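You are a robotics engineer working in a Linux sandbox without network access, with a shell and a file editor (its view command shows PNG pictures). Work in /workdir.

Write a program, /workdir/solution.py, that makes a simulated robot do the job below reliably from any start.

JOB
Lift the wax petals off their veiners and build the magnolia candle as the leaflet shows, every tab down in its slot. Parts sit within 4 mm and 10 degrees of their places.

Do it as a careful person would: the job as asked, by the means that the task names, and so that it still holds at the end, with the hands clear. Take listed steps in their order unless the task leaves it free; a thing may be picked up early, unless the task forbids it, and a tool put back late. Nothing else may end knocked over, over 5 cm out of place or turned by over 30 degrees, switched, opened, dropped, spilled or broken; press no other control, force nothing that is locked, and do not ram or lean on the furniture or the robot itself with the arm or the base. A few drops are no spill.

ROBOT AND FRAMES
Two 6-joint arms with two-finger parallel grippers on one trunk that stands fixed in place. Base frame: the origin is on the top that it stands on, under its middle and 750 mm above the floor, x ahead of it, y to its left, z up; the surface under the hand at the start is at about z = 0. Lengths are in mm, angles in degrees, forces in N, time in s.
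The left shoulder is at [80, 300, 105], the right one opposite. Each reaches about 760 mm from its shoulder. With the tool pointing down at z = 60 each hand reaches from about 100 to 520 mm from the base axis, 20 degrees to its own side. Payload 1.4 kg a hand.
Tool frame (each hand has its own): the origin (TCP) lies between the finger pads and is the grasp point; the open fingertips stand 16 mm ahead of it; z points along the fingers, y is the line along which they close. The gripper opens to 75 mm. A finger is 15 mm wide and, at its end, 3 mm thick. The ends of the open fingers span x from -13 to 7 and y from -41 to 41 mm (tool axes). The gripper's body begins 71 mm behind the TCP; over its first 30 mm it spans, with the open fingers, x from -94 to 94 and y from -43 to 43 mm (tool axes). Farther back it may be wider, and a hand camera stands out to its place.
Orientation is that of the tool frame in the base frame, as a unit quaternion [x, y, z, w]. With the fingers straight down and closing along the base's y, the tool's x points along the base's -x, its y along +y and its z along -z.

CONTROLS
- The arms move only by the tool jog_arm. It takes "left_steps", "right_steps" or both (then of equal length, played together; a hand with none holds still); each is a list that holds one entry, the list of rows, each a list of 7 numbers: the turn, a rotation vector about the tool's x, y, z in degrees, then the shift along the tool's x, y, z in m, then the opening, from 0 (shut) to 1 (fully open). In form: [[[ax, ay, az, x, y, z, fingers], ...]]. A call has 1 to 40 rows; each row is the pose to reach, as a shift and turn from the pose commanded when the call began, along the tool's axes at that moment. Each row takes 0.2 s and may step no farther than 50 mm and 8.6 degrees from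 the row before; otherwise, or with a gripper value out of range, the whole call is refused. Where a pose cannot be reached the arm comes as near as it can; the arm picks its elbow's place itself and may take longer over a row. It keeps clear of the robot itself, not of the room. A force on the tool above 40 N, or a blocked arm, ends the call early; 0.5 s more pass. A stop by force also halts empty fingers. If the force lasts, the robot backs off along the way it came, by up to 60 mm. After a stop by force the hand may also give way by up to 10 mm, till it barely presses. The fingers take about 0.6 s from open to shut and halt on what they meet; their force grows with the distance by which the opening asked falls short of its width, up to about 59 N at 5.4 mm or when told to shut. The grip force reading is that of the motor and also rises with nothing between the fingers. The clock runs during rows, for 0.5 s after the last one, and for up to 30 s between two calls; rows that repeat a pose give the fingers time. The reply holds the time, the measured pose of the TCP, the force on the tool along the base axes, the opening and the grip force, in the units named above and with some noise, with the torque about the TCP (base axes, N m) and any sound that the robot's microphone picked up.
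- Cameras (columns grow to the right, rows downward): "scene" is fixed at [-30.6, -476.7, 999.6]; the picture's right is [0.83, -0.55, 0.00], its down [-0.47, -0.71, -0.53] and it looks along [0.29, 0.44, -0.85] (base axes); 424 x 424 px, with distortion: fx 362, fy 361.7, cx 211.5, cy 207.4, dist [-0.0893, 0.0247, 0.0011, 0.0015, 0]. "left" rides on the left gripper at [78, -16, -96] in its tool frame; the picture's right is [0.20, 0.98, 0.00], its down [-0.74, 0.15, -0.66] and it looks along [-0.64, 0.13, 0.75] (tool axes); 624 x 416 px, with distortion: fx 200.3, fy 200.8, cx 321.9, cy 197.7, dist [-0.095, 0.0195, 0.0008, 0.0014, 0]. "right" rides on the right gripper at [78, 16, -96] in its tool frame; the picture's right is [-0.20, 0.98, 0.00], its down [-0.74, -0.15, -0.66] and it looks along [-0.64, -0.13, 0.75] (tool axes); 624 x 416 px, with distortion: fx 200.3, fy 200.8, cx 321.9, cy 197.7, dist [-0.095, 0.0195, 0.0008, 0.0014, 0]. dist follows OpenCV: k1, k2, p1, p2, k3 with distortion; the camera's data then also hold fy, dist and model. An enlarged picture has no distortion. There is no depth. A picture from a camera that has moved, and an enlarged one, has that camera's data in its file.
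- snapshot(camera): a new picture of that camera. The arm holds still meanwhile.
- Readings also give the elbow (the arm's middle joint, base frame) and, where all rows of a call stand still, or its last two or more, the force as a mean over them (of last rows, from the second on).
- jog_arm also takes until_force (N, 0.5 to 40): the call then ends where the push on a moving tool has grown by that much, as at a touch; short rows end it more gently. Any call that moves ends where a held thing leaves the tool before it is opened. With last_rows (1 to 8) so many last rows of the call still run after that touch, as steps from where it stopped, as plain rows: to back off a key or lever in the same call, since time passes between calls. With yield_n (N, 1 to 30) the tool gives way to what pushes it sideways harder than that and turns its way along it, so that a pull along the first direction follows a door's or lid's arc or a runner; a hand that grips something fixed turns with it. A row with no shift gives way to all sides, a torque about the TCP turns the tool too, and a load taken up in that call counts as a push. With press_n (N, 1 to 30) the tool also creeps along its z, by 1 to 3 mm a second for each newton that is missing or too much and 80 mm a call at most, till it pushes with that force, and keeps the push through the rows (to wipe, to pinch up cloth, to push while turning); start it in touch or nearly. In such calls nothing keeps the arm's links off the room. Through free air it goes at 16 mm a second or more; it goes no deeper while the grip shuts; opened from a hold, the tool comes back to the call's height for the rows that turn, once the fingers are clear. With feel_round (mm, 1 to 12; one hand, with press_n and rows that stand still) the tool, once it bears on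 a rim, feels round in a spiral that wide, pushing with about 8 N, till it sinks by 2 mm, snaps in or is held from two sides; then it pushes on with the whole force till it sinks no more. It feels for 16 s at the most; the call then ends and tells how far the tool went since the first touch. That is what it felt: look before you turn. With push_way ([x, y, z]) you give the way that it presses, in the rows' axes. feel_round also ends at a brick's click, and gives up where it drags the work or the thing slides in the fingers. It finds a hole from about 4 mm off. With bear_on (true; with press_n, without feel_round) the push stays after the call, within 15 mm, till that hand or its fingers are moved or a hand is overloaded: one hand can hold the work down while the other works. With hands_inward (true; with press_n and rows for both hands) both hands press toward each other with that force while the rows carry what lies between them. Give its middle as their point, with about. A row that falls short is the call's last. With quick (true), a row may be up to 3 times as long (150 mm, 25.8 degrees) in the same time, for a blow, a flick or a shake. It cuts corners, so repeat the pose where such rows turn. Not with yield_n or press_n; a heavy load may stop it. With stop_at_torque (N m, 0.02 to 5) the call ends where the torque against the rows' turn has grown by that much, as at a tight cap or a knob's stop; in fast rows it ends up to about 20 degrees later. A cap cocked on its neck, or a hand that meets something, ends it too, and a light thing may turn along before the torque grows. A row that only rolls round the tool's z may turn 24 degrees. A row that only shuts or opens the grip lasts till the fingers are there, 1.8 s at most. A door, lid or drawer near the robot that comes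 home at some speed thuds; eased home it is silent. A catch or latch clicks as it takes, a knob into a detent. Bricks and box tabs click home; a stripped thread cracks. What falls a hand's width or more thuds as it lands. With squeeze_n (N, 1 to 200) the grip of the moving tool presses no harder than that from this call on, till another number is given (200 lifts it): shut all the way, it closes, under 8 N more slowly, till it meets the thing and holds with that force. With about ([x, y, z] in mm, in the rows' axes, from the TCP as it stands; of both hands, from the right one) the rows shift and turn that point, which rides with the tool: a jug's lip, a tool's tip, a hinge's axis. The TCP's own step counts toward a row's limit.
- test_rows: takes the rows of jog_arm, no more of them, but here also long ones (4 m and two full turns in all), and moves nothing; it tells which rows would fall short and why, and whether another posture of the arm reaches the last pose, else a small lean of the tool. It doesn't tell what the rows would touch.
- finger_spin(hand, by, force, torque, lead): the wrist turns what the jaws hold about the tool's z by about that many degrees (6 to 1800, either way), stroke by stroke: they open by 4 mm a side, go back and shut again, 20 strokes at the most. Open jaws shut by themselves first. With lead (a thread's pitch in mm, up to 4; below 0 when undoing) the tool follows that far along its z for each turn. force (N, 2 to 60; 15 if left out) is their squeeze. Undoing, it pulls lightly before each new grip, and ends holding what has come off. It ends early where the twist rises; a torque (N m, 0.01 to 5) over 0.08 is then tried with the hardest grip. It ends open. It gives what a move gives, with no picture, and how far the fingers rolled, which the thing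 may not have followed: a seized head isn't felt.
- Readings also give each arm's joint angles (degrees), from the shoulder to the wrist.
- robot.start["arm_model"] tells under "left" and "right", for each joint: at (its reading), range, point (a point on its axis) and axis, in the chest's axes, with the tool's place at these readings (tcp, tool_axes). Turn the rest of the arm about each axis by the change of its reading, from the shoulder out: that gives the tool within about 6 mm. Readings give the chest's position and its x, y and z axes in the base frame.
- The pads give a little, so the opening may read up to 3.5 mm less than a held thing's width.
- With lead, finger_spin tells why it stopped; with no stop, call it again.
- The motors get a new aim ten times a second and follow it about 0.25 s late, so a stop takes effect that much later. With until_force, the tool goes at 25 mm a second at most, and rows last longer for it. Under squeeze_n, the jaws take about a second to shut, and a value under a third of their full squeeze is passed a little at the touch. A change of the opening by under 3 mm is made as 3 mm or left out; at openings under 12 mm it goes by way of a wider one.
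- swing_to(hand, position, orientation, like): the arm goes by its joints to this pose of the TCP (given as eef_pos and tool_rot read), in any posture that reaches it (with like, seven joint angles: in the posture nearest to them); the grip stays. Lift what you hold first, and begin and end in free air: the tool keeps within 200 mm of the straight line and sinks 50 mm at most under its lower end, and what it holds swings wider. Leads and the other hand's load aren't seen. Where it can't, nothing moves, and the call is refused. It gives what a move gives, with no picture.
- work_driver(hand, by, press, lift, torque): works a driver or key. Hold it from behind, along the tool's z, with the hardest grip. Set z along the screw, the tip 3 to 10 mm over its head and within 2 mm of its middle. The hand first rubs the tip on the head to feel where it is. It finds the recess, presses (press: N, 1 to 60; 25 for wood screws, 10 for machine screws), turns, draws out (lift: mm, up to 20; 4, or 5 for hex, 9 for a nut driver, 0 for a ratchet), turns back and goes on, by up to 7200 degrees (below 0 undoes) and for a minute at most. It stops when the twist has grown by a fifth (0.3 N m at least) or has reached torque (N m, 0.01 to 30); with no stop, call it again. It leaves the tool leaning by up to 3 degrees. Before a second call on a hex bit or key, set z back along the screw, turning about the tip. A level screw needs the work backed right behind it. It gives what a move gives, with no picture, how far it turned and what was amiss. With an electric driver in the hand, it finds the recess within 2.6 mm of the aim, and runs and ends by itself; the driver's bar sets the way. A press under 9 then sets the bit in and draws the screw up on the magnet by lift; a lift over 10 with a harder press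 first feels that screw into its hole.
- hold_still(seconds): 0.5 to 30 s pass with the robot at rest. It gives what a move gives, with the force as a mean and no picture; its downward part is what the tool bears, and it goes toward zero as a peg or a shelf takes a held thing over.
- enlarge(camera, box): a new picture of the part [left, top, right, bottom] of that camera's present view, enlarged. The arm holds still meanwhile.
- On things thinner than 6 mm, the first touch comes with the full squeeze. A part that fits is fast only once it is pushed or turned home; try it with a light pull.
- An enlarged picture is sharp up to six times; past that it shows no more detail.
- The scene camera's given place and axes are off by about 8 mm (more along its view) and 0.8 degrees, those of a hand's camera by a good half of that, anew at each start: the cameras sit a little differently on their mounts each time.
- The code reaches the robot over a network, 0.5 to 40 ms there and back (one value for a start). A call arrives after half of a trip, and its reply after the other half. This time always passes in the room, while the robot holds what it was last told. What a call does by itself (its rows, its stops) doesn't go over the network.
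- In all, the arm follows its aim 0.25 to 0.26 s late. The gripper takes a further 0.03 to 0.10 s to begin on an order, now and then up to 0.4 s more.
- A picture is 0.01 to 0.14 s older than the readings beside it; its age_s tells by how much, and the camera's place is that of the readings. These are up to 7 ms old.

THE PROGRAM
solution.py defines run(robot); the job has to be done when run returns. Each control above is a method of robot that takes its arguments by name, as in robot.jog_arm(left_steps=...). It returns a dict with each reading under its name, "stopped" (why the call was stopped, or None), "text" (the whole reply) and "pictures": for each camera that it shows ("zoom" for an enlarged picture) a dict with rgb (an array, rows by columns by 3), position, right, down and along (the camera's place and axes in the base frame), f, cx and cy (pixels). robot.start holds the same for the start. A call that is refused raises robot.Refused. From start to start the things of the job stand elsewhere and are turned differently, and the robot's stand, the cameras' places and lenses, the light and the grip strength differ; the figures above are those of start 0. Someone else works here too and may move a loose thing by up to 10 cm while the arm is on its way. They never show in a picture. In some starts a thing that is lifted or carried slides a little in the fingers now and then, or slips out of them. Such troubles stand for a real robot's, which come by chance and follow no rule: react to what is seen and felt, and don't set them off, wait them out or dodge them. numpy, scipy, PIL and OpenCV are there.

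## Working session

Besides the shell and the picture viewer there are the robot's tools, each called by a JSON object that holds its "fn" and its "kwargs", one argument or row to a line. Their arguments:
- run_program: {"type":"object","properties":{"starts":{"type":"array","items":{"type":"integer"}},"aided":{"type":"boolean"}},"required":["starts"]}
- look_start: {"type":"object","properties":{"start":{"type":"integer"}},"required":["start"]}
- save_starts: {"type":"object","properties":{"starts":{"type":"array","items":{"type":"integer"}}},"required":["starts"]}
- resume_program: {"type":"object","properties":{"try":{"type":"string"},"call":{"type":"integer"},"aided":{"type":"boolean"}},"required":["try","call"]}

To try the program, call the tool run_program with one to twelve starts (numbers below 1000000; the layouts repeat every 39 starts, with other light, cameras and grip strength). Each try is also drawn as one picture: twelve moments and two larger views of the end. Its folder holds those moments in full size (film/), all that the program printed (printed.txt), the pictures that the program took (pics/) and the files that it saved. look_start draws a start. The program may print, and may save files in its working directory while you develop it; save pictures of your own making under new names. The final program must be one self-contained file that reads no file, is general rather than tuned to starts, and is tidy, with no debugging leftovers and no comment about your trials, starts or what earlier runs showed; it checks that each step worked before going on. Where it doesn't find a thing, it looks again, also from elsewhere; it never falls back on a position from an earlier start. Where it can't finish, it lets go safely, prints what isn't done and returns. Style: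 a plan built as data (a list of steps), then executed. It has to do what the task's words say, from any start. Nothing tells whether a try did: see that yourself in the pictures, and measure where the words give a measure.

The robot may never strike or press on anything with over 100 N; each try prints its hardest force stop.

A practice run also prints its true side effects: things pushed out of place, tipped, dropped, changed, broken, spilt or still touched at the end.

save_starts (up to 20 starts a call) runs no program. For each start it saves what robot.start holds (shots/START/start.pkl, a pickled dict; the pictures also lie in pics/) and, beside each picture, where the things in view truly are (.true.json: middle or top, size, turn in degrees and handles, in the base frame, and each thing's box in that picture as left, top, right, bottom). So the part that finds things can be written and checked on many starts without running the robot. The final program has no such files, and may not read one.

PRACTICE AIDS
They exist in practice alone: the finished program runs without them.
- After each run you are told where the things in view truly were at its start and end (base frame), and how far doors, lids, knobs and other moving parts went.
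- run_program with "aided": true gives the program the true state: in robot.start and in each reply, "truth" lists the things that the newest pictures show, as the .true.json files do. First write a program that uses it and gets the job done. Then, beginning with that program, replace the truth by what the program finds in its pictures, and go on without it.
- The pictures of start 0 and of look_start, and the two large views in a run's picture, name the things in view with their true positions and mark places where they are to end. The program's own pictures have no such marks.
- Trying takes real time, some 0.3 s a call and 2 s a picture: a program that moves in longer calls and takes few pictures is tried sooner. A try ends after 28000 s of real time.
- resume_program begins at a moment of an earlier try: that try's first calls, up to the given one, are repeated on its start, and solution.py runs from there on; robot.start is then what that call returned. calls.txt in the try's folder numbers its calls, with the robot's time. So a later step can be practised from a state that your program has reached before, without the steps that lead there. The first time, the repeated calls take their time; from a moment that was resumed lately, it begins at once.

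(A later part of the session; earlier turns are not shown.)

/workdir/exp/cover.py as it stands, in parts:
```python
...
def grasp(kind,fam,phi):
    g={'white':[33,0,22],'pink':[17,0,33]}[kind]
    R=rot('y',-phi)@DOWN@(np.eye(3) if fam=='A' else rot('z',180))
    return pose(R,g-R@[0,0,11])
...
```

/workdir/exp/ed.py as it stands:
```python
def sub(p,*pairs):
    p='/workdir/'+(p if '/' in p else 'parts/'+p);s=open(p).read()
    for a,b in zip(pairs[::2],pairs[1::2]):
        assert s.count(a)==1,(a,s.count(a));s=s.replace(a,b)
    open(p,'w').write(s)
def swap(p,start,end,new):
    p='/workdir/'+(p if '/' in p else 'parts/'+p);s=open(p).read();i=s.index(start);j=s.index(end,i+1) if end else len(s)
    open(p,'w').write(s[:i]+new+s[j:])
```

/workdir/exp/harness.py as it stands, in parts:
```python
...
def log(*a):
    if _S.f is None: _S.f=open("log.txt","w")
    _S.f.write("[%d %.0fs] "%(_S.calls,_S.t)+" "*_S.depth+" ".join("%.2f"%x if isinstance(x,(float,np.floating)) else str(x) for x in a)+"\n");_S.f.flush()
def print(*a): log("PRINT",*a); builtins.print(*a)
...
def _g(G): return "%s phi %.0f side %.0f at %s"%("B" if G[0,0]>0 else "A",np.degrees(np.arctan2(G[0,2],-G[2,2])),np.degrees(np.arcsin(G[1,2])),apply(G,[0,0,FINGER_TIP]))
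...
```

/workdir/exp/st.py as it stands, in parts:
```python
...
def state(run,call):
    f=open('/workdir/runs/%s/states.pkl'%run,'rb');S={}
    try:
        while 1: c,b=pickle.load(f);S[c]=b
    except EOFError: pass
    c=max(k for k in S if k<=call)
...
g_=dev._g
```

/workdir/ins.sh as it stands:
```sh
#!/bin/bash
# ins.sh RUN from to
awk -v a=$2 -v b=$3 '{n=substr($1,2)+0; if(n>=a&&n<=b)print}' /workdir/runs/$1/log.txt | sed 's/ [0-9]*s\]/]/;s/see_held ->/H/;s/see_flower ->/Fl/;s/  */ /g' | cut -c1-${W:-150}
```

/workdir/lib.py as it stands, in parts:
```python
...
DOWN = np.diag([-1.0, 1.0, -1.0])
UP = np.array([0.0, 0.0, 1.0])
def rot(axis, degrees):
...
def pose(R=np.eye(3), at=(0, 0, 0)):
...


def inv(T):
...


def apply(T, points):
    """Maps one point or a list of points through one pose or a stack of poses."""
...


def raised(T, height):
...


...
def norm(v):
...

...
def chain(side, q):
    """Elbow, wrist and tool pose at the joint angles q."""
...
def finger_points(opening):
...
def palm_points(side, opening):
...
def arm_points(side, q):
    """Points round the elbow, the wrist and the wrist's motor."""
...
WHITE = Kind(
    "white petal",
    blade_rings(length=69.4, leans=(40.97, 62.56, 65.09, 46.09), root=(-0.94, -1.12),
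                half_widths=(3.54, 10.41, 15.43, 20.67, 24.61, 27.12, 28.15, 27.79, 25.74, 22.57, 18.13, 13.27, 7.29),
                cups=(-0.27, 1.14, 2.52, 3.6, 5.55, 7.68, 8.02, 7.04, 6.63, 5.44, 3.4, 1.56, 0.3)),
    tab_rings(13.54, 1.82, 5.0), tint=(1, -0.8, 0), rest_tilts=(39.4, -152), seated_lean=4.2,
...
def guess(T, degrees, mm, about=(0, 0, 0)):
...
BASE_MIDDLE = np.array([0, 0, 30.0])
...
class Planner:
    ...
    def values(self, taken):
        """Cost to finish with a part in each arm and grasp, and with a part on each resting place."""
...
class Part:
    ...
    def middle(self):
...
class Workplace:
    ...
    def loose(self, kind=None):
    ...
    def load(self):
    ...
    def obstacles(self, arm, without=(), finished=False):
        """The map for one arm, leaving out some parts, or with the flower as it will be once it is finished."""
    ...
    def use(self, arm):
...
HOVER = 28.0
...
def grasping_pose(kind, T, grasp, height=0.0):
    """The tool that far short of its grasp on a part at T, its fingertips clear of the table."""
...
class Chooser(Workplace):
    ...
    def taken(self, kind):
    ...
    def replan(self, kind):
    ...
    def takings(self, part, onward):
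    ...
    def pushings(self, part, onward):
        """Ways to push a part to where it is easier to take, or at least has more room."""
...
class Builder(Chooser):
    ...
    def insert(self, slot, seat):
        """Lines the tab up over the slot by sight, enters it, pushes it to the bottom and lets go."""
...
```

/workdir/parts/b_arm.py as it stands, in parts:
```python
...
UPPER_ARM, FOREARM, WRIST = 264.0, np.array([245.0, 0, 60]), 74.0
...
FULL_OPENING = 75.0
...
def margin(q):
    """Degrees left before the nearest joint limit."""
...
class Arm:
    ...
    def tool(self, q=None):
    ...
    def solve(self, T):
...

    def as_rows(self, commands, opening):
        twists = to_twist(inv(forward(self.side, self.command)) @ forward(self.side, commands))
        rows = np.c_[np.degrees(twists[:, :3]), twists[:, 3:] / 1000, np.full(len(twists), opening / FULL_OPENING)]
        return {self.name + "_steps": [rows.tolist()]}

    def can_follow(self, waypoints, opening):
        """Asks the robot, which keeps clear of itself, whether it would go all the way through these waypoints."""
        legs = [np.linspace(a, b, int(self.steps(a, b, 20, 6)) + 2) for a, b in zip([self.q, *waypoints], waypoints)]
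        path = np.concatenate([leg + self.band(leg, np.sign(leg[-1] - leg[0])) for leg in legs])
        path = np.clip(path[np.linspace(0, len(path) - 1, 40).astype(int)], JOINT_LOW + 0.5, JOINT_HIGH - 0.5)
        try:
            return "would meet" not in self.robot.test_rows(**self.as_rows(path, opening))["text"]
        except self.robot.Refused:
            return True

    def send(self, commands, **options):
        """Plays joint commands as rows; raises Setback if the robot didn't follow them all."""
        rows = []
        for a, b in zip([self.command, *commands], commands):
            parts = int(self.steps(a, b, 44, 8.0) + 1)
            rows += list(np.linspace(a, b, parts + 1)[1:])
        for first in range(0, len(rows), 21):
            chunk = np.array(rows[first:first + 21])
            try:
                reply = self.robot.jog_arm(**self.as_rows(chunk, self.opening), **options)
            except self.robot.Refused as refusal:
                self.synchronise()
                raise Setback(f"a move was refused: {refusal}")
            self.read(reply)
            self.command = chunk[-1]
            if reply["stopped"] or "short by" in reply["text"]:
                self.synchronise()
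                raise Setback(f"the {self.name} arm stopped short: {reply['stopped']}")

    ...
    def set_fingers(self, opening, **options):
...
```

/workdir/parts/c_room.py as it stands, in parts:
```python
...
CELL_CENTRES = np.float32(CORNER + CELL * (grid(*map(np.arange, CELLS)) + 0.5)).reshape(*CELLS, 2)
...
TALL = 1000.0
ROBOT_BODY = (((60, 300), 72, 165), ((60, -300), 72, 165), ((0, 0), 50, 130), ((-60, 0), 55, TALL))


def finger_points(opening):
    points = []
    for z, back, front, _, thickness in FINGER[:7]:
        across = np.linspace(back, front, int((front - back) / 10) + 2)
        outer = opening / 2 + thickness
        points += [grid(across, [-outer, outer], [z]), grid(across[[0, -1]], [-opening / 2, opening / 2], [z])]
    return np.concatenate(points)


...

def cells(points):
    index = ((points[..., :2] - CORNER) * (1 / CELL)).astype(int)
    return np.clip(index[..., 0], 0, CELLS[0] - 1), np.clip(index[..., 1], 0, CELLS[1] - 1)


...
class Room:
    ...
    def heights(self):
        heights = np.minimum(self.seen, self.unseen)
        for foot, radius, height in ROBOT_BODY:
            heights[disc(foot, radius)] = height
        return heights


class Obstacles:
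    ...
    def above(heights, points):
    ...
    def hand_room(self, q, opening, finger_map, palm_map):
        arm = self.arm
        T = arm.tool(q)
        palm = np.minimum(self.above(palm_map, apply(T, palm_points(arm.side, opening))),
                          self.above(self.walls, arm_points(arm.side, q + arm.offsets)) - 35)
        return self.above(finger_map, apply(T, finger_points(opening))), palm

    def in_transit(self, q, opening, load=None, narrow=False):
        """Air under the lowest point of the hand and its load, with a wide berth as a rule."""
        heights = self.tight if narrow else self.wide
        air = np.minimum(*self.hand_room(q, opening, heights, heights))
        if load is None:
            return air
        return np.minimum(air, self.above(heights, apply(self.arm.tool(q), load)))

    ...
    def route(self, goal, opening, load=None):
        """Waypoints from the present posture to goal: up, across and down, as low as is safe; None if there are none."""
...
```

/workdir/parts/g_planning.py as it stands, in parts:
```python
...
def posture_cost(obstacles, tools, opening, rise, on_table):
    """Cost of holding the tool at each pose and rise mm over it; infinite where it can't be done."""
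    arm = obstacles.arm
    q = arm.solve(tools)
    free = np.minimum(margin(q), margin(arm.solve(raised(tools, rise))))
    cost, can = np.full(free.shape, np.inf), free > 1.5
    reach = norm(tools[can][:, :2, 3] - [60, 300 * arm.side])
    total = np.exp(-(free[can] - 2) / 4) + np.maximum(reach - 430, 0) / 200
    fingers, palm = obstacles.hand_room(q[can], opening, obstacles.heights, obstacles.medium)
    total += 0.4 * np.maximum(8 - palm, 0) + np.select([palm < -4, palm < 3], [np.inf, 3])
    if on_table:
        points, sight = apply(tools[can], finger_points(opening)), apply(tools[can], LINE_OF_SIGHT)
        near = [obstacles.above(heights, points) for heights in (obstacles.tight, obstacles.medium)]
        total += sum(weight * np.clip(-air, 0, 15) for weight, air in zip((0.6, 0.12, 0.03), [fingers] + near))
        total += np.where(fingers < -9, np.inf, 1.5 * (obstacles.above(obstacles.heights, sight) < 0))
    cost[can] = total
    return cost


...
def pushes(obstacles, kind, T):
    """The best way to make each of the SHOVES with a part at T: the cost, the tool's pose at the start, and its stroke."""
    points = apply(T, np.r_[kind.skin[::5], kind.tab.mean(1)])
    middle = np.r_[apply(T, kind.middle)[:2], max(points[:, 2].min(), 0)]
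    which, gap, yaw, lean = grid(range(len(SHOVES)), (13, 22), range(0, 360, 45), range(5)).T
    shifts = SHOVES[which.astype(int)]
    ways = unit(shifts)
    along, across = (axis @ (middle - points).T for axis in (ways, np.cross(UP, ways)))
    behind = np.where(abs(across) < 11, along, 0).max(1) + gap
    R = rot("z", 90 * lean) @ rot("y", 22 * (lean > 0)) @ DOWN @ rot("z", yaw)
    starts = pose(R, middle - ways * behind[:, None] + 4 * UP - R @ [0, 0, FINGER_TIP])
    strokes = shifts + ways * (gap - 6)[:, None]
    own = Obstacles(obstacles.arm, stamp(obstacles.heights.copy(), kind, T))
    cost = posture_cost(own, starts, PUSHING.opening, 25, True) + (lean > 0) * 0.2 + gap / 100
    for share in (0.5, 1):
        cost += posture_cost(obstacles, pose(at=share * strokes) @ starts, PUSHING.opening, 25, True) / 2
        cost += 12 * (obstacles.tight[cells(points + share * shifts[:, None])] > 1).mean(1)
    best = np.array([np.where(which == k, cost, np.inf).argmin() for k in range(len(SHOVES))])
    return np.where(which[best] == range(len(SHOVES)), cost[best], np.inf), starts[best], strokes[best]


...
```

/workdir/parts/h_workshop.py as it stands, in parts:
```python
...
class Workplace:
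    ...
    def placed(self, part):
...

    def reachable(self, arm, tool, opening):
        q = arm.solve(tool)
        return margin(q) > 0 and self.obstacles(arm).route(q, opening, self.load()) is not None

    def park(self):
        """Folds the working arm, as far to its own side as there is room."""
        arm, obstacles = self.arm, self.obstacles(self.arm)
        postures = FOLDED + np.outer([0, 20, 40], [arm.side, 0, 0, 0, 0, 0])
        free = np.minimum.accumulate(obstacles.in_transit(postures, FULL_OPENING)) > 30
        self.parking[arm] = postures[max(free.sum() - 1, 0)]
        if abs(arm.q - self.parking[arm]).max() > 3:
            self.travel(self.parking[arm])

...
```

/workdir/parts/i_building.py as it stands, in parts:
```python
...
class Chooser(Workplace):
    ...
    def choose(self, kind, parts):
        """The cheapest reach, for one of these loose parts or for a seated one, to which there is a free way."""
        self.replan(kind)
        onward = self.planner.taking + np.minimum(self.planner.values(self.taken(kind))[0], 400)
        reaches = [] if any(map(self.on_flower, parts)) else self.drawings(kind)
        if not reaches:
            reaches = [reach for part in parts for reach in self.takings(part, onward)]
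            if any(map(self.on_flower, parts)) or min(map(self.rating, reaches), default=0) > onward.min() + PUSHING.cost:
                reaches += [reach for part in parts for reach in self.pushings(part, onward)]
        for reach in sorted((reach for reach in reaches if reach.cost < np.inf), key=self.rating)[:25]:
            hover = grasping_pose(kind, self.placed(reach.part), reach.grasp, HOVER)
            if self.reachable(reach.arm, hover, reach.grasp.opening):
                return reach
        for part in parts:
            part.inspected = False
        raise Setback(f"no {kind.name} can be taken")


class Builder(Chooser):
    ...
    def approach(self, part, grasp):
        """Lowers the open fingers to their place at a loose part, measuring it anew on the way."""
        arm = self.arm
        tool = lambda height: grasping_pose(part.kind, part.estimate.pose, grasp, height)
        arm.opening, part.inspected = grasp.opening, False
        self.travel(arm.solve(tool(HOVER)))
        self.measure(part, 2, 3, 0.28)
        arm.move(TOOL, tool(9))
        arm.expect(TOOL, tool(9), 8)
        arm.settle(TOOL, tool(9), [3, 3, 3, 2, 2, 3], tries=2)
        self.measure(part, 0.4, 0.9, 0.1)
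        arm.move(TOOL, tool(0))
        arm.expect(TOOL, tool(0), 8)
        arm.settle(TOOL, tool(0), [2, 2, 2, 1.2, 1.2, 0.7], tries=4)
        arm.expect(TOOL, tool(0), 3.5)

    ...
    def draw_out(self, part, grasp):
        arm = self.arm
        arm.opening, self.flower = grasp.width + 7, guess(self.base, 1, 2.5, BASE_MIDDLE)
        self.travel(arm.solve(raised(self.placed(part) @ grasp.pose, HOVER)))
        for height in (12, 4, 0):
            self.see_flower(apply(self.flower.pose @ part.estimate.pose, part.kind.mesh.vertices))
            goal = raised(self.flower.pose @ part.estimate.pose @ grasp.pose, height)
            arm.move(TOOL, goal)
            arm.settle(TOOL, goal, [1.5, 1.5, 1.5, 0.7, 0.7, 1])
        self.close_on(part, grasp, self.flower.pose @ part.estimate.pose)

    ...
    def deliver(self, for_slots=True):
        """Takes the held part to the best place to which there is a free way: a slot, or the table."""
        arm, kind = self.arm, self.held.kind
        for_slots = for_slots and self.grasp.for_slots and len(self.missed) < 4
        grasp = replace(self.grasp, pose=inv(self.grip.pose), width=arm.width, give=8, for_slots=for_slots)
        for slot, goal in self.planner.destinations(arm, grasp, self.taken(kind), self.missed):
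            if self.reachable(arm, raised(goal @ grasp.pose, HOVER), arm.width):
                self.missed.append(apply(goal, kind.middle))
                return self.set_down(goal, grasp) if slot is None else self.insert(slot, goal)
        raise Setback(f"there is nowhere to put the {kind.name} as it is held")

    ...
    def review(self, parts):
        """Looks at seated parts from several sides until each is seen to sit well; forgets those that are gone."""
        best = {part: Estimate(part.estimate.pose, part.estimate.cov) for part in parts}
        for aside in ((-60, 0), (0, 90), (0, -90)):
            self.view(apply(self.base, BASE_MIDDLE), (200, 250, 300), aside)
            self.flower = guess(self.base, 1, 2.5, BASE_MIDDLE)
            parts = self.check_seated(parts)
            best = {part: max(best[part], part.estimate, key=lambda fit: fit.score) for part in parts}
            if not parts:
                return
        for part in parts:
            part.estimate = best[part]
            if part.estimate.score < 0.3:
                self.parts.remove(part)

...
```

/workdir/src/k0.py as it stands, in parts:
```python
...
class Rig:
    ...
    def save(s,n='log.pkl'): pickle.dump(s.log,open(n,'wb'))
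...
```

View /workdir/v/s.png

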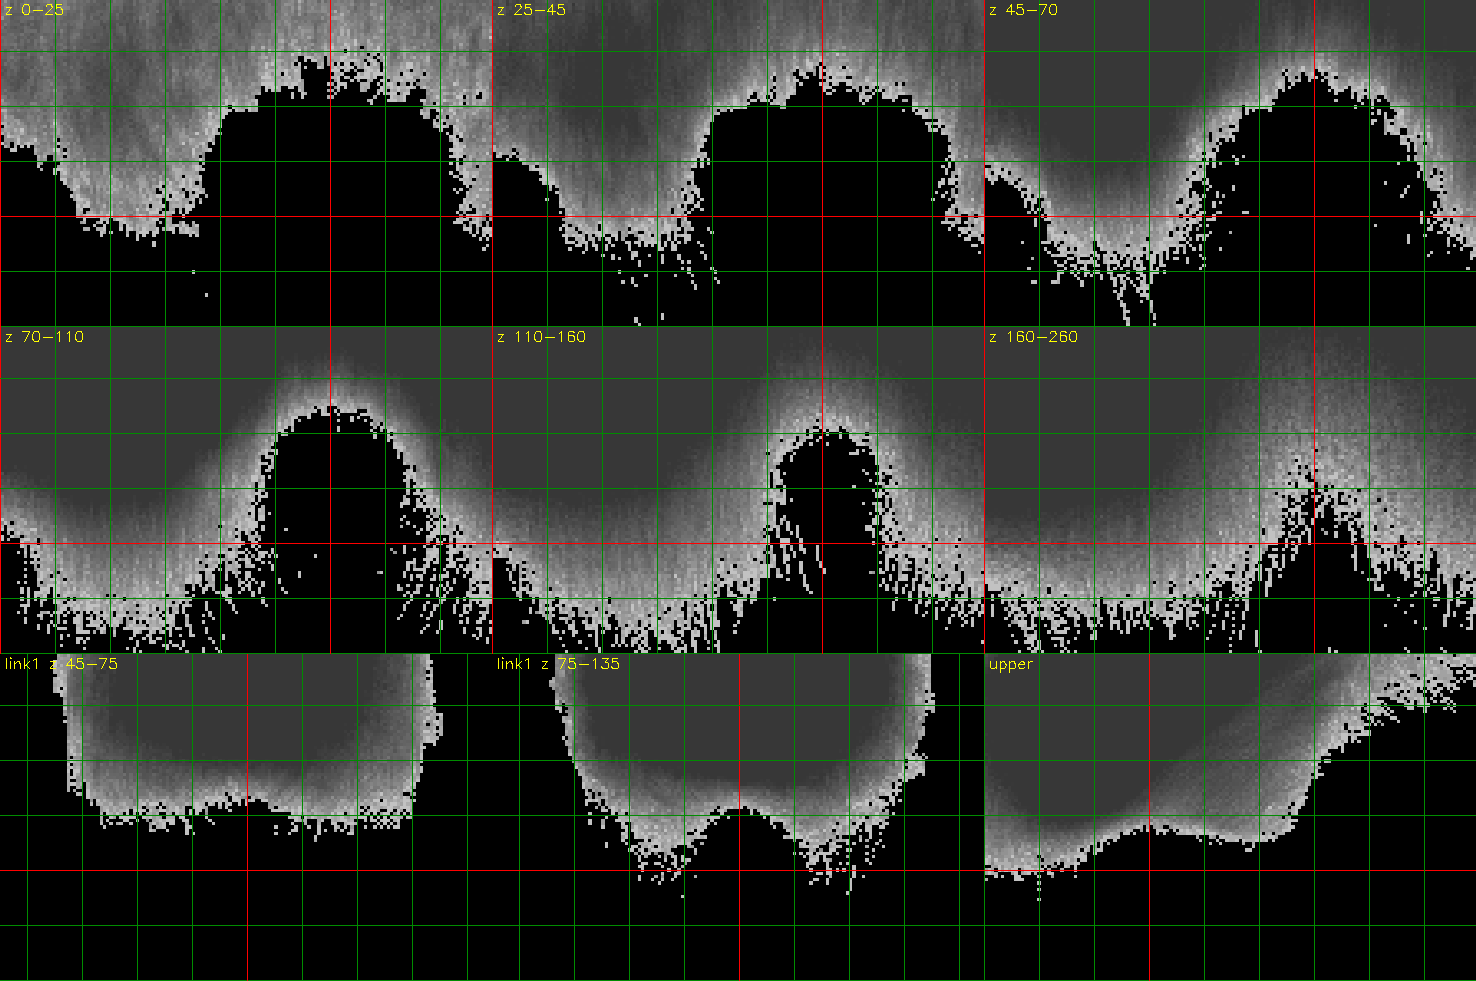

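```bash
cd /workdir/exp && cat > g4.py <<'E'
import sys,pickle,re;sys.path.insert(0,'/workdir')
from lib import *
from collections import Counter
np.set_printoptions(precision=0,suppress=True,linewidth=160)
Z=np.load('guard.npz');free,bad=Z['free'],Z['bad']
def prep(X):
    q,o,oq=X[:,:6],X[:,6]*75,X[:,7:13];e,w,T=chain(1,q);oe,ow,oT=chain(-1,oq)
    L=np.array([np.r_[finger_points(a)[::2],palm_points(1,a)] for a in o])
    P=np.concatenate([L@T[:,:3,:3].transpose(0,2,1)+T[:,None,:3,3],arm_points(1,q)[:,4:]],1)
    return dict(P=P,L=L,T=T,e=e,sh=np.array([60,300,105.])+rot('z',q[:,0])@[20,0,0],osh=np.array([60,-300,105.])+rot('z',oq[:,0])@[20,0,0],oe=oe)
def seg(P,a,b):
    a=np.broadcast_to(a,P[:,0].shape)[:,None];d=np.broadcast_to(b,P[:,0].shape)[:,None]-a;t=np.clip(((P-a)*d).sum(-1)/((d*d).sum(-1)+1e-6),0,1);return norm(P-a-t[...,None]*d)
def dist(B,d):
    P=d['P'];M=np.concatenate([P[...,:1],abs(P[...,1:2]),P[...,2:]],-1)
    box=lambda D:norm(np.maximum(D,0))+np.minimum(D.max(-1),0)
    C=[box(abs(M-[60,300,0])-B[:3])-B[3],seg(M,[60,300,0],[60,300,B[4]])-B[5],norm(P-d['sh'][:,None])-B[6],seg(P,d['sh'],d['e'])-B[7],norm(P-d['osh'][:,None])-B[6],seg(P,d['osh'],d['oe'])-B[7],
       seg(P,[B[8],0,0],[B[8],0,B[9]])-B[10],seg(P,[B[8],0,B[9]],[B[11],0,500])-B[12]]
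    return np.stack(C,1)
x0=np.array([36,100,25,20, 60,60, 55,40, 0,30,55, -60,30.])
def clear(x,d): return dist(x,d).min((1,2))
if __name__=='__main__':
    db=prep(bad);x=x0.copy();dF=prep(free)
    for fs in(6,3):
        c=clear(x,dF);k=np.argsort(c)[:1500];df=prep(free[k])
        res=lambda x:np.r_[clear(x,db),np.minimum(clear(x,df),0),(x-x0)/8]
        x=least_squares(res,x,loss='soft_l1',f_scale=fs,max_nfev=8,diff_step=1e-2).x
        print(x,np.percentile(clear(x,db),[1,5,25,50,75,95,99]),np.percentile(clear(x,dF),[0,.1,1,5]),flush=True)
    np.save('guard_x.npy',x)
    D=dist(x,db);m=D.reshape(len(D),-1).argmin(1);c=D.min((1,2))
    for k in range(8):
        s=m//D.shape[2]==k
        if s.any(): print(k,s.sum(),np.percentile(c[s],[5,25,50,75,95]))
    for k,n in Counter((m%D.shape[2]).tolist()).most_common(16):
        s=m%D.shape[2]==k;print(db['L'][0,k] if k<db['L'].shape[1] else k-db['L'].shape[1],n,np.percentile(c[s],[5,25,50,75,95]))
    for k in np.argsort(-c)[:150:8]: print(bad[k,:6],c[k].round(),m[k]//D.shape[2],db['T'][k,:3,3])
E
time OMP_NUM_THREADS=1 python3 g4.py
```

```text
[ 62. 140.  87. -22.  87.  61.  52.  37.  24.  39.  45. -97.  12.] [-13.  -9.  -4.   2.   8.  19.  27.] [-21. -13.  -6.   0.]
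[ 71. 147.  93. -31.  90.  61.  52.  37.  11.  56.  42. -72.  11.] [-12.  -8.  -3.   2.   8.  20.  28.] [-18. -11.  -5.   1.]
0 340 [-7. -2.  3. 10. 20.]
1 25 [-7. -0.  2.  5. 23.]
2 612 [-8. -4.  2.  9. 20.]
3 251 [-6. -2.  1.  5. 10.]
4 9 [ -5.   2.   5.  14. 102.]
5 24 [-17.  -7.  -2.   3.  10.]
6 213 [-12.  -3.   3.  11.  22.]
7 140 [-6. -1.  2.  8. 18.]
[ 101.  -28. -108.] 257 [-8. -4. -0.  5.  9.]
[ 101.   -4. -108.] 189 [-9. -5. -1.  3.  8.]
[  6.  52. -42.] 120 [-5.  0.  7. 14. 25.]
[ 10.  52. -70.] 100 [-5.  1.  7. 14. 22.]
[  6. -52. -42.] 68 [-7. -3.  5. 12. 19.]
[-94. -52. -50.] 58 [-7. -3.  2. 10. 19.]
[ 10. -52. -70.] 54 [-3.  1.  7. 13. 18.]
[ 84.  -4. -92.] 52 [-8. -6. -3.  0.  5.]
[ 84. -28. -92.] 49 [-6. -1.  2.  6. 12.]
[-75. -52. -43.] 34 [-7. -2.  3.  7. 24.]
[-45.  52. -42.] 32 [-6.  3.  8. 10. 18.]
[-94. -52. -72.] 32 [-8.  1. 11. 15. 24.]
4 31 [-18.  -9.  -1.   3.  13.]
[-20. -52. -42.] 31 [-8.  0.  5. 11. 19.]
[-20.  52. -42.] 27 [-4.  4.  8. 13. 20.]
[-75.  52. -43.] 26 [-5. -1.  5. 12. 22.]
[-68.  41.  58.  33.  -4.  36.] 113.0 4 [ 295. -254.  137.]
[-50. -31. 141.  67. -19. -55.] 32.0 2 [ 71. 151.  81.]
[-68.  -9. 130.  76.   3. -73.] 28.0 2 [ 80. 158.  64.]
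[-85.  -0. 117.  61.  -1.  24.] 26.0 6 [98. 69. 70.]
[-63. -20. 140.  61.   0. -63.] 25.0 0 [ 94. 151.  44.]
[-78. -27. 142.  59.   3. -69.] 23.0 0 [ 61. 139.  48.]
[ 10. -17. 142.  72.  11.  68.] 22.0 2 [143. 389.  53.]
[-12. -31. 132.  81.  -2. -56.] 22.0 2 [153. 238. 105.]
[ 67. -28. 141.  64.   4. -59.] 21.0 2 [135. 414.  52.]
[-95. -36. 139.  68.  18. -76.] 20.0 2 [ 58. 153.  79.]
[-54.   2. 132.  67.  -6. -43.] 20.0 0 [100. 167.  32.]
[-90. -22. 136.  65.   6. -35.] 19.0 0 [ 50. 163.  60.]
[ 33. -40. 148.  62.   8.  94.] 19.0 2 [148. 435.  61.]
[-86.   3. 115.  58.  -0.   9.] 18.0 6 [84. 52. 62.]
[101. -13. 131.  73.  -3. -31.] 18.0 0 [ 66. 427.  71.]
[ 75. -41. 141.  64.  -3. -22.] 18.0 2 [116. 414.  79.]
[-85. -32. 148.  35. -32.  65.] 18.0 7 [24. 74. 56.]
[108. -24. 143.  62. -23. -42.] 17.0 0 [110. 440.  62.]
[-29.  -2. 144.  55.  45.  16.] 17.0 3 [222. 355.  50.]
real	0m48.188s
user	0m46.846s
sys	0m0.862s
```

```bash
cd /workdir/exp && sed -i 's/X\[:,6\]\*75/X[:,6]*0+75/' g4.py && time OMP_NUM_THREADS=1 python3 g4.py | head -34
```

```text
[  47.  123.   74.  -12.  100.   55.   48.   38.   14.   63.   32. -114.   13.] [-10.  -7.  -3.   0.   4.  13.  28.] [-15.  -9.  -3.   2.]
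[  59.  133.   84.  -24.  105.   56.   47.   38.    5.   67.   35. -154.   21.] [-9. -6. -2.  1.  4. 14. 27.] [-15.  -9.  -2.   2.]
0 287 [-5. -2.  1.  5. 19.]
1 79 [-9. -3.  2.  6. 12.]
2 573 [-5. -2.  0.  4. 16.]
3 290 [-7. -2.  2.  6. 10.]
4 8 [-3. -2. -0. 21. 96.]
5 20 [-18. -11.  -2.  -0.  11.]
6 200 [-7. -2.  0.  4. 14.]
7 157 [-8. -2.  1.  3. 12.]
[ 101.  -28. -108.] 276 [-6. -1.  2.  5. 10.]
[ 101.   -4. -108.] 200 [-7. -3.  0.  3.  8.]
[  6.  64. -42.] 153 [-4. -1.  5. 14. 27.]
[ 10.  64. -70.] 93 [-4. -1.  1.  7. 20.]
[  6. -64. -42.] 76 [-6. -4. -1.  0.  4.]
[-94. -64. -50.] 69 [-5. -1. -0.  1.  4.]
[ 10. -64. -70.] 51 [-9. -3. -1.  2.  6.]
4 48 [-15.  -8.  -4.   3.  14.]
[ 84. -28. -92.] 44 [-2.  2.  5.  7. 11.]
[ 84.  -4. -92.] 39 [-7. -3. -0.  2. 20.]
[-45.  64. -42.] 37 [-6. -4.  1.  8. 20.]
[-75. -64. -43.] 37 [-6. -3. -2.  0.  7.]
[-20. -64. -42.] 35 [-7. -5. -2.  1.  4.]
[-94. -64. -72.] 34 [-5. -2.  1.  4.  9.]
[-20.  64. -42.] 31 [-6. -1.  1. 11. 20.]
[-94.  64. -50.] 29 [-6. -2.  0.  2.  8.]
[-68.  41.  58.  33.  -4.  36.] 104.0 4 [ 295. -254.  137.]
[-86.   6. 125.  73.   7. -46.] 35.0 6 [ 60. 154.  45.]
[ 35.  -1. 132.  76.  23. -59.] 27.0 2 [132. 388.  50.]
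[ 31. -20. 138.  72.  25. -49.] 25.0 2 [129. 388.  59.]
[-82. -28. 138.  65.  -1. -19.] 23.0 1 [ 61. 174.  68.]
[-76.   3. 132.  69.   3. -27.] 21.0 0 [ 78. 182.  33.]
[-80. -28. 144.  59.   3. -88.] 19.0 0 [ 55. 136.  44.]
[-69. -31. 144.  58.  -6. -34.] 17.0 2 [ 71. 158.  52.]
real	0m47.748s
user	0m46.143s
sys	0m1.074s
```

```bash
cd /workdir && cat > /tmp/e.py <<'E'
import sys; sys.path.insert(0,'/workdir/exp')
from ed import *
sub('c_room.py','''ROBOT_BODY = (((60, 300), 72, 165), ((60, -300), 72, 165), ((0, 0), 50, 130), ((-60, 0), 55, TALL))
''','''# What the robot keeps its hands off: the arms' base plates, then its shoulders and its mast as (foot, radius, height).
BASE_PLATES, PLATE_HEIGHT = (abs(abs(CELL_CENTRES) - [60, 300]) < [42, 112]).all(-1), 56
ROBOT_BODY = (((60, 300), 54, 160), ((60, -300), 54, 160), ((0, 0), 46, 100), ((-60, 0), 55, TALL))
UPPER_ARM_RADIUS = 36
''',
'''        heights = np.minimum(self.seen, self.unseen)
''','''        heights = np.where(BASE_PLATES, PLATE_HEIGHT, np.minimum(self.seen, self.unseen))
''',
'''        T = arm.tool(q)
        palm = np.minimum(self.above(palm_map, apply(T, palm_points(arm.side, opening))),
                          self.above(self.walls, arm_points(arm.side, q + arm.offsets)) - 35)
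        return self.above(finger_map, apply(T, finger_points(opening))), palm
''','''        T, palm = arm.tool(q), palm_points(arm.side, opening)
        air = np.minimum(self.above(palm_map, apply(T, palm)),
                         self.above(self.walls, arm_points(arm.side, q + arm.offsets)) - 35)
        air = np.where(off_upper_arm(arm.side, q, palm) > 0, air, -TALL)
        return self.above(finger_map, apply(T, finger_points(opening))), air
''',
'''def cells(points):''','''def off_upper_arm(side, q, points):
    """Least distance from an arm's upper arm to these points on its tool."""
    elbow, _, T = chain(side, q)
    local = apply(inv(pose(rot("z", q[..., 0]) @ rot("y", q[..., 1]), elbow)) @ T, points)
    return norm(local - local[..., 2:].clip(-UPPER_ARM, 0) * UP).min(-1) - UPPER_ARM_RADIUS


def cells(points):''')
sub('b_arm.py','''    def as_rows(self, commands, opening):''','''    def as_rows(self, commands):''',
'''np.full(len(twists), opening / FULL_OPENING)]''','''np.full(len(twists), self.opening / FULL_OPENING)]''',
'''    def can_follow(self, waypoints, opening):''','''    def can_follow(self, waypoints):''',
'''self.as_rows(path, opening)''','''self.as_rows(path)''','''self.as_rows(chunk, self.opening)''','''self.as_rows(chunk)''')
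E
python3 /tmp/e.py
cat > /tmp/hook.py <<'E'
def hook(b):
    part=min(b.loose(WHITE),key=lambda p:p.middle[0]);b.replan(WHITE)
    onward=b.planner.taking+np.minimum(b.planner.values(b.taken(WHITE))[0],400)
    R=[r for r in b.takings(part,onward)+b.pushings(part,onward) if r.cost<np.inf]
    for arm in b.arms:
        b.use(arm)
        for r in sorted(R,key=lambda r:r.cost):
            if r.arm is not arm: continue
            T=[grasping_pose(WHITE,part.estimate.pose,r.grasp,h) for h in (HOVER,0)]
            if r.stroke is not None: T.append(pose(at=r.stroke)@T[-1])
            if arm.opening!=r.grasp.opening: arm.set_fingers(r.grasp.opening)
            q=arm.solve(np.array(T));route=b.obstacles(arm).route(q[0],r.grasp.opening)
            log(arm.name,"%.1f"%r.cost,_g(r.grasp.pose)[:20],r.stroke if r.stroke is None else r.stroke.round(),q[1].round(),"route",route is not None,arm.can_follow((route or [q[0]])+list(q[1:])))
    raise RuntimeError
E
./resume.sh 034_start12:307:400 /tmp/hook.py
```

```text
034_start12 [116, 145, 165, 167, 187, 229, 257, 307, 311, 323, 331, 355, 385, 388, 396, 408, 431, 445, 454, 461, 473, 485, 494, 513, 521, 528, 535, 542] resume at call 307
```

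{"fn": "resume_program", "kwargs": {
  "try": "034_start12",
  "call": 307,
  "aided": true
}}

```text
start 12: the program ran to its end; ended at 486 s after 21 calls; force stops 0; side effects: none; picture: runs/037_start12/film.png
truly, at the start (base frame, mm): large white petal middle [414.0, 98.0, 2.0], turned -151.0 degrees; large white petal middle [45.0, 158.0, 2.0], turned -154.0 degrees; large white petal middle [361.0, 453.0, 2.0], turned 69.0 degrees; large white petal middle [141.0, 142.0, 2.0], turned -106.0 degrees; large white petal middle [457.0, 278.0, 4.0], turned -137.0 degrees; small pink petal middle [406.0, -140.0, 2.0], turned 174.0 degrees; small pink petal middle [244.0, -413.0, 2.0], turned 145.0 degrees; small pink petal middle [116.0, -114.0, 2.0], turned 155.0 degrees; small pink petal middle [274.0, 118.0, 2.0], turned 90.0 degrees; small pink petal middle [413.0, -8.0, 2.0], turned 70.0 degrees; yellow candle heart middle [338.0, -125.0, 26.0], turned -36.0 degrees; large casting veiner middle [414.0, 304.0, 19.0], turned -25.0 degrees; small casting veiner middle [342.0, -290.0, 22.0], turned 0.0 degrees; large casting veiner middle [349.0, 195.0, 19.0], turned 0.0 degrees; peg block middle [345.0, -375.0, 8.0], turned -90.0 degrees; small casting veiner middle [342.0, -205.0, 22.0], turned 0.0 degrees
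truly, at the end (base frame, mm): large white petal middle [335.0, 31.0, 39.0], turned 36.0 degrees; large white petal middle [45.0, 158.0, 2.0], turned -154.0 degrees; large white petal middle [335.0, -41.0, 39.0], turned -36.0 degrees; large white petal middle [266.0, -64.0, 39.0], turned -108.0 degrees; large white petal middle [457.0, 278.0, 4.0], turned -137.0 degrees; small pink petal middle [406.0, -140.0, 2.0], turned 174.0 degrees; small pink petal middle [244.0, -413.0, 2.0], turned 145.0 degrees; small pink petal middle [130.0, 27.0, 2.0], turned 92.0 degrees; small pink petal middle [331.0, 355.0, 2.0], turned -119.0 degrees; yellow candle heart middle [338.0, -125.0, 26.0], turned -36.0 degrees; small casting veiner middle [217.0, -345.0, 22.0], turned 0.0 degrees; large casting veiner middle [224.0, 335.0, 19.0], turned 0.0 degrees; small casting veiner middle [217.0, -260.0, 22.0], turned 0.0 degrees; peg block middle [345.0, -375.0, 8.0], turned -90.0 degrees; large casting veiner middle [224.0, 250.0, 19.0], turned 0.0 degrees; small casting veiner middle [342.0, -290.0, 22.0], turned 0.0 degrees
Traceback (most recent call last):
  File "solution.py", line 2284, in run
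    try: (_resumed if RESUME else _run)(_Robot(robot))
         ~~~~~~~~~~~~~~~~~~~~~~~~~~~~~~^^^^^^^^^^^^^^^
  File "solution.py", line 2277, in _resumed
    b,name=_load(robot,blob);del PLAN[:[s.name for s in PLAN].index(name)];b.arm.read(robot.hold_still(seconds=.5));_S.b=b;hook(b);cls=Builder
                                                                                                                           ~~~~^^^
  File "solution.py", line 2302, in hook
    raise RuntimeError
RuntimeError
```

```bash
cd /workdir && W=400 ./ins.sh 037_start12 0 9999 | cut -d' ' -f2- | sed 's/TEXT.*(row/   (row/;s/; no clear.*//;s/the arm would meet the//' | cut -c1-120 | head -70
```

```text
right 23.2 B phi 28 side -20 at [-46. 0. 0.] [ 80. 26. 100. 31. 5. 78.] route True True
right 27.9 B phi 28 side -20 at [-40. 23. 0.] [ 81. 21. 107. 28. 4. 79.] route True True
right 32.9 B phi 28 side -20 at [-23. 40. 0.] [ 83. 16. 113. 26. 3. 81.] route True True
   (row 38:  robot's body; short by 15.0 mm and 0.0 degrees
left 17.2 B phi 38 side 0 at [ [58. 33. 0.] [-93. -19. 144. 57. 0. -95.] route True False
   (row 39:  robot's body; short by 6.0 mm and 0.0 degrees
left 18.4 B phi 38 side 0 at [ [-46. 0. 0.] [-67. -14. 141. 55. 0. -24.] route True False
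   (row 34:  robot's body; short by 4.0 mm and 0.0 degrees
left 19.5 B phi 38 side 0 at [ [67. 0. 0.] [-96. -26. 148. 60. 0. -97.] route True False
   (row 38:  robot's body; short by 9.0 mm and 0.0 degrees
left 20.8 B phi 38 side 0 at [ [-76. 0. 0.] [-67. -14. 141. 55. 0. -24.] route True False
   (row 40:  robot's body; short by 14.0 mm and 0.0 degrees
left 22.4 B phi 38 side 0 at [ [-40. 23. 0.] [-73. -10. 137. 54. 0. -29.] route True False
   (row 39:  robot's body; short by 4.0 mm and 0.0 degrees
left 22.6 B phi 38 side 0 at [ [32. 18. 0.] [-93. -19. 144. 57. 0. -95.] route True False
   (row 36:  robot's body; short by 4.0 mm and 0.0 degrees
left 27.1 B phi 38 side 0 at [ [37. 0. 0.] [-96. -26. 148. 60. 0. -97.] route True False
   (row 40:  robot's body; short by 9.0 mm and 0.0 degrees
left 27.2 B phi 38 side 0 at [ [-23. 40. 0.] [-78. -6. 134. 54. 0. -35.] route True False
   (row 40:  robot's body; short by 10.0 mm and 0.0 degrees
left 28.3 B phi 38 side 0 at [ [23. 40. 0.] [-89. -13. 140. 55. 0. -90.] route True False
   (row 40:  robot's body; short by 4.0 mm and 0.0 degrees
left 29.3 B phi 38 side 0 at [ [ 0. 46. 0.] [-85. -5. 133. 54. 0. -41.] route True False
   (row 40:  robot's body; short by 20.0 mm and 0.0 degrees
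left 29.7 A phi 58 side -8 at [-66. 38. 0.] [-71. -7. 135. 61. -20. 64.] route True False
Traceback (most recent call last):
File "solution.py", line 2284, in run
try: (_resumed if RESUME else _run)(_Robot(robot))
~~~~~~~~~~~~~~~~~~~~~~~~~~~~~~^^^^^^^^^^^^^^^
File "solution.py", line 2277, in _resumed
b,name=_load(robot,blob);del PLAN[:[s.name for s in PLAN].index(name)];b.arm.read(robot.hold_still(seconds=.5));_S.b=b;h
~~~~^^^
File "solution.py", line 2302, in hook
raise RuntimeError
RuntimeError

END cpu 4 pics 0
```

```bash
cd /workdir && cat > /tmp/e.py <<'E'
import sys; sys.path.insert(0,'/workdir/exp')
from ed import *
swap('c_room.py','# What the robot keeps its hands off','\n\ndef finger_points','''ROBOT_BODY = (((60, 300), 45, 150), ((60, -300), 45, 150), ((0, 0), 42, 80), ((-60, 0), 55, TALL))
''')
swap('c_room.py','def off_upper_arm','def cells(points)','''def from_segment(points, a, b):
    along = np.subtract(b, a)
    share = np.clip(((points - a) * along).sum(-1) / (along ** 2).sum(-1), 0, 1)
    return norm(points - a - share[..., None] * along)


def body_room(side, q, opening):
    """How far the hand stays from what the robot keeps it off: base plates, shoulders, the mast and the upper arm."""
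    elbow, _, T = chain(side, q)
    near = norm(abs(T[:, None, :2, 3]) - [[60, 300], [0, 0]]).min(-1) < 260
    points = apply(T[near], np.r_[finger_points(opening)[:16:3], palm_points(side, opening)])
    shoulder = [60, 300 * side, 105] + rot("z", q[near, :1]) @ [20, 0, 0]
    mirrored, room = np.where([0, 1, 0], abs(points), points), np.full(len(q), 60.0)
    room[near] = np.min([(abs(mirrored - [60, 300, 0]) - [38, 111, 60]).max(-1),
                         from_segment(mirrored, (60, 300, 0), (60, 300, 105)) - 56,
                         from_segment(points, (5, 0, 0), (5, 0, 67)) - 37,
                         from_segment(points, (5, 0, 67), (-154, 0, 500)) - 22,
                         from_segment(points, shoulder, elbow[near, None]) - 40], (0, 2))
    return room


''')
sub('c_room.py','''np.where(BASE_PLATES, PLATE_HEIGHT, np.minimum(self.seen, self.unseen))''','''np.minimum(self.seen, self.unseen)''',
'''        T, palm = arm.tool(q), palm_points(arm.side, opening)
        air = np.minimum(self.above(palm_map, apply(T, palm)),
                         self.above(self.walls, arm_points(arm.side, q + arm.offsets)) - 35)
        air = np.where(off_upper_arm(arm.side, q, palm) > 0, air, -TALL)
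        return self.above(finger_map, apply(T, finger_points(opening))), air
''','''        T = arm.tool(q)
        palm = np.minimum(self.above(palm_map, apply(T, palm_points(arm.side, opening))),
                          self.above(self.walls, arm_points(arm.side, q + arm.offsets)) - 35)
        return self.above(finger_map, apply(T, finger_points(opening))), palm
''',
'''        air = np.minimum(*self.hand_room(q, opening, heights, heights))
''','''        air = np.minimum(*self.hand_room(q, opening, heights, heights))
        air[body_room(self.arm.side, q, opening) < (-3 if narrow else 10)] = -TALL
''')
sub('g_planning.py','''    total += 0.4 * np.maximum(8 - palm, 0) + np.select([palm < -4, palm < 3], [np.inf, 3])
''','''    total += 0.4 * np.maximum(8 - palm, 0) + np.select([palm < -4, palm < 3], [np.inf, 3])
    body = body_room(arm.side, q[can], opening)
    total += np.where(body < -3, np.inf, np.maximum(20 - body, 0) ** 2 / 100)
''','''range(0, 360, 45), range(5)).T''','''range(0, 360, 30), range(13)).T''',
'''    R = rot("z", 90 * lean) @ rot("y", 22 * (lean > 0)) @ DOWN @ rot("z", yaw)
''','''    slant = np.ceil(lean / 6)
    R = rot("z", 60 * lean + 30 * slant) @ rot("y", 20 * slant) @ DOWN @ rot("z", yaw)
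''','''(lean > 0) * 0.2''','''slant * 0.2''')
E
python3 /tmp/e.py; cd exp; cat > q10.py <<'E'
from st import *
import time
b=state('034_start12',307)
part=min(b.loose(WHITE),key=lambda p:p.middle[0]);t=time.time();b.replan(WHITE);print(time.time()-t)
onward=b.planner.taking+np.minimum(b.planner.values(b.taken(WHITE))[0],400)
R=[r for r in b.takings(part,onward)+b.pushings(part,onward) if r.cost<np.inf];builtins.print(time.time()-t)
for r in sorted(R,key=lambda r:r.cost)[:25]:
    T=[grasping_pose(WHITE,part.estimate.pose,r.grasp,h) for h in (HOVER,0)]
    if r.stroke is not None: T.append(pose(at=r.stroke)@T[-1])
    q=r.arm.solve(np.array(T));route=b.obstacles(r.arm).route(q[0],r.grasp.opening)
    builtins.print(r.arm.name,"%.1f"%r.cost,g_(r.grasp.pose)[:20],r.stroke if r.stroke is None else r.stroke.round(),q[1].round(),"route",route is not None,body_room(r.arm.side,q,r.grasp.opening).round())
Z=np.load('guard.npz');builtins.print(np.percentile(body_room(1,Z['bad'][:,:6],75),[1,5,25,50,75,95]))
E
OMP_NUM_THREADS=1 python3 q10.py
```

```text
2.700733184814453
4.234240293502808
left 10.4 B phi 39 side 0 at [ None [-57. -30. 151.  61.  -1. -83.] route True [-3. -3.]
left 11.3 B phi 54 side 0 at [ None [-39. -21. 151.  60. -14. -63.] route True [-1. -1.]
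left 12.3 B phi 50 side -16 at [66. 38.  0.] [-82.   1. 134.  59. -15. -52.] route True [35. 34.  4.]
left 12.8 B phi 50 side -16 at [76.  0.  0.] [-84.  -5. 140.  58. -16. -53.] route True [25.  7.  7.]
left 13.1 B phi 38 side 0 at [ [ 58. -34.   0.] [-95. -26. 148.  60.   0. -67.] route True [8. 6. 7.]
right 13.5 B phi 43 side -39 at [67.  0.  0.] [ 86.  22. 119.   3.  22.  90.] route False [26. 23. 18.]
left 16.2 B phi 29 side -18 at [-66. -38.   0.] [-67.  -1. 135.  66.   8. -40.] route True [-0. -0. 21.]
left 16.5 B phi 50 side -16 at [46.  0.  0.] [-84.  -5. 140.  58. -16. -53.] route True [25.  7.  7.]
left 16.6 A phi 50 side -16 at [-46.   0.   0.] [-71.   0. 132.  65. -13.  50.] route True [19. 17. 16.]
left 16.7 B phi 40 side 0 at [ None [ -79.  -30.  150.   62.   -2. -104.] route True [-1. -1.]
left 17.0 B phi 38 side 0 at [ [ 40. -23.   0.] [-99. -27. 149.  60.   0. -70.] route True [15.  4.  6.]
right 17.5 B phi 43 side -39 at [37.  0.  0.] [ 86.  22. 119.   3.  22.  90.] route False [26. 23. 19.]
left 17.5 B phi 55 side -19 at None [-46.  -2. 140.  69.  -9. -72.] route True [-3. -2.]
left 17.7 B phi 50 side -16 at [40. 23.  0.] [-82.   1. 134.  59. -15. -52.] route True [35. 34. 10.]
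left 18.0 A phi 50 side -16 at [-76.   0.   0.] [-61.   6. 129.  64. -10.  -1.] route True [14. 14. 14.]
left 18.4 A phi 50 side -16 at [-40.  23.   0.] [-75.   4. 128.  64. -14.  45.] route True [41. 32. 17.]
right 18.9 B phi 50 side -16 at [40. 23.  0.] [87. 30. 95. 44. 18. 86.] route True [29. 27.  7.]
left 20.2 A phi 50 side -16 at [-23.  40.   0.] [-71.  11. 123.  63. -13. -11.] route True [53. 53. 17.]
left 20.3 A phi 29 side -18 at [-32. -19.   0.] [-75.   3. 133.  66.   5. -17.] route True [-2. -2.  7.]
left 20.5 B phi 50 side -16 at [23. 40.  0.] [-78.   6. 129.  60. -15. -48.] route True [39. 34. 13.]
left 21.5 A phi 50 side -16 at [ 0. 46.  0.] [-77.  11. 123.  62. -14. -16.] route True [34. 28. 21.]
right 21.8 A phi 43 side -39 at [-37.   0.   0.] [ 84.  17. 118.  10.  23. -91.] route True [17. 16. 17.]
right 23.9 B phi 50 side -16 at [23. 40.  0.] [ 84.  27. 100.  44.  19.  82.] route True [37. 24.  9.]
left 24.4 A phi 50 side -16 at [-66.  38.   0.] [-66.   9. 126.  64. -11.  -6.] route True [38. 37.  1.]
right 24.5 A phi 43 side -39 at [-67.   0.   0.] [ 84.  17. 118.  10.  23. -91.] route True [17. 16. 18.]
[-9.88 -6.78 -1.35  2.44  6.07 11.86]
```

```bash
cd /workdir && cat > /tmp/e.py <<'E'
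import sys; sys.path.insert(0,'/workdir/exp')
from ed import *
swap('h_workshop.py','    def reachable(','    def park(','''    def reachable(self, arm, tools, opening):
        """Whether there is a free way to the first of these tool poses, and the robot would go on through the rest."""
        q = arm.solve(np.array(tools))
        route = self.obstacles(arm).route(q[0], opening, self.load()) if margin(q).min() > 0 else None
        if route is None or body_room(arm.side, q, opening).min() > 30:
            return route is not None
        self.use(arm)
        if not self.held and arm.opening != opening:
            arm.set_fingers(opening)
        return arm.can_follow(route + list(q[1:]))

''')
sub('i_building.py','''            hover = grasping_pose(kind, self.placed(reach.part), reach.grasp, HOVER)
            if self.reachable(reach.arm, hover, reach.grasp.opening):
''','''            tools = [grasping_pose(kind, self.placed(reach.part), reach.grasp, height) for height in (HOVER, 0)]
            tools += [] if reach.stroke is None else [pose(at=reach.stroke) @ tools[-1]]
            if self.reachable(reach.arm, tools, reach.grasp.opening):
''','''        arm.opening, part.inspected = grasp.opening, False
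''','''        part.inspected = False
        arm.set_fingers(grasp.opening)
''','''        arm.opening, self.flower = grasp.width + 7, guess(self.base, 1, 2.5, BASE_MIDDLE)
''','''        self.flower = guess(self.base, 1, 2.5, BASE_MIDDLE)
        arm.set_fingers(grasp.width + 7)
''','''raised(goal @ grasp.pose, HOVER), arm.width):''','''raised(goal @ grasp.pose, [HOVER, 1]), arm.width):''')
E
python3 /tmp/e.py; ./resume.sh 034_start12:307:700
```

```text
034_start12 [116, 145, 165, 167, 187, 229, 257, 307, 311, 323, 331, 355, 385, 388, 396, 408, 431, 445, 454, 461, 473, 485, 494, 513, 521, 528, 535, 542] resume at call 307
```

{"fn": "resume_program", "kwargs": {
  "try": "034_start12",
  "call": 307,
  "aided": true
}}

```text
start 12: the program ran to its end; ended at 1342 s after 547 calls; force stops 0; side effects: none; picture: runs/038_start12/film.png
truly, at the start (base frame, mm): large white petal middle [414.0, 98.0, 2.0], turned -151.0 degrees; large white petal middle [45.0, 158.0, 2.0], turned -154.0 degrees; large white petal middle [361.0, 453.0, 2.0], turned 69.0 degrees; large white petal middle [141.0, 142.0, 2.0], turned -106.0 degrees; large white petal middle [457.0, 278.0, 4.0], turned -137.0 degrees; small pink petal middle [406.0, -140.0, 2.0], turned 174.0 degrees; small pink petal middle [244.0, -413.0, 2.0], turned 145.0 degrees; small pink petal middle [116.0, -114.0, 2.0], turned 155.0 degrees; small pink petal middle [274.0, 118.0, 2.0], turned 90.0 degrees; small pink petal middle [413.0, -8.0, 2.0], turned 70.0 degrees; yellow candle heart middle [338.0, -125.0, 26.0], turned -36.0 degrees; large casting veiner middle [414.0, 304.0, 19.0], turned -25.0 degrees; small casting veiner middle [342.0, -290.0, 22.0], turned 0.0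 degrees; large casting veiner middle [349.0, 195.0, 19.0], turned 0.0 degrees; peg block middle [345.0, -375.0, 8.0], turned -90.0 degrees; small casting veiner middle [342.0, -205.0, 22.0], turned 0.0 degrees
truly, at the end (base frame, mm): large white petal middle [335.0, 31.0, 39.0], turned 36.0 degrees; large white petal middle [266.0, 54.0, 39.0], turned 108.0 degrees; large white petal middle [335.0, -41.0, 39.0], turned -36.0 degrees; large white petal middle [266.0, -64.0, 39.0], turned -108.0 degrees; large white petal middle [224.0, -5.0, 39.0], turned -180.0 degrees; small pink petal middle [256.0, 16.0, 52.0], turned 144.0 degrees; small pink petal middle [296.0, -39.0, 52.0], turned -72.0 degrees; small pink petal middle [321.0, -5.0, 52.0], turned 0.0 degrees; small pink petal middle [296.0, 30.0, 52.0], turned 72.0 degrees; small pink petal middle [256.0, -26.0, 52.0], turned -144.0 degrees; yellow candle heart middle [285.0, -5.0, 50.0], turned -174.0 degrees; small casting veiner middle [217.0, -345.0, 22.0], turned 0.0 degrees; large casting veiner middle [224.0, 335.0, 19.0], turned 0.0 degrees; small casting veiner middle [217.0, -260.0, 22.0], turned 0.0 degrees; peg block middle [345.0, -375.0, 8.0], turned -90.0 degrees; large casting veiner middle [224.0, 250.0, 19.0], turned 0.0 degrees
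seat pink petal 2 of 5: the left arm stopped short: stopped in row 9 (left hand): the held thing left the tool; the commanded pose is now the measured one
seat pink petal 3 of 5: the right arm stopped short: stopped in row 9 (right hand): the held thing left the tool; the commanded pose is now the measured one
The magnolia candle is built.
```

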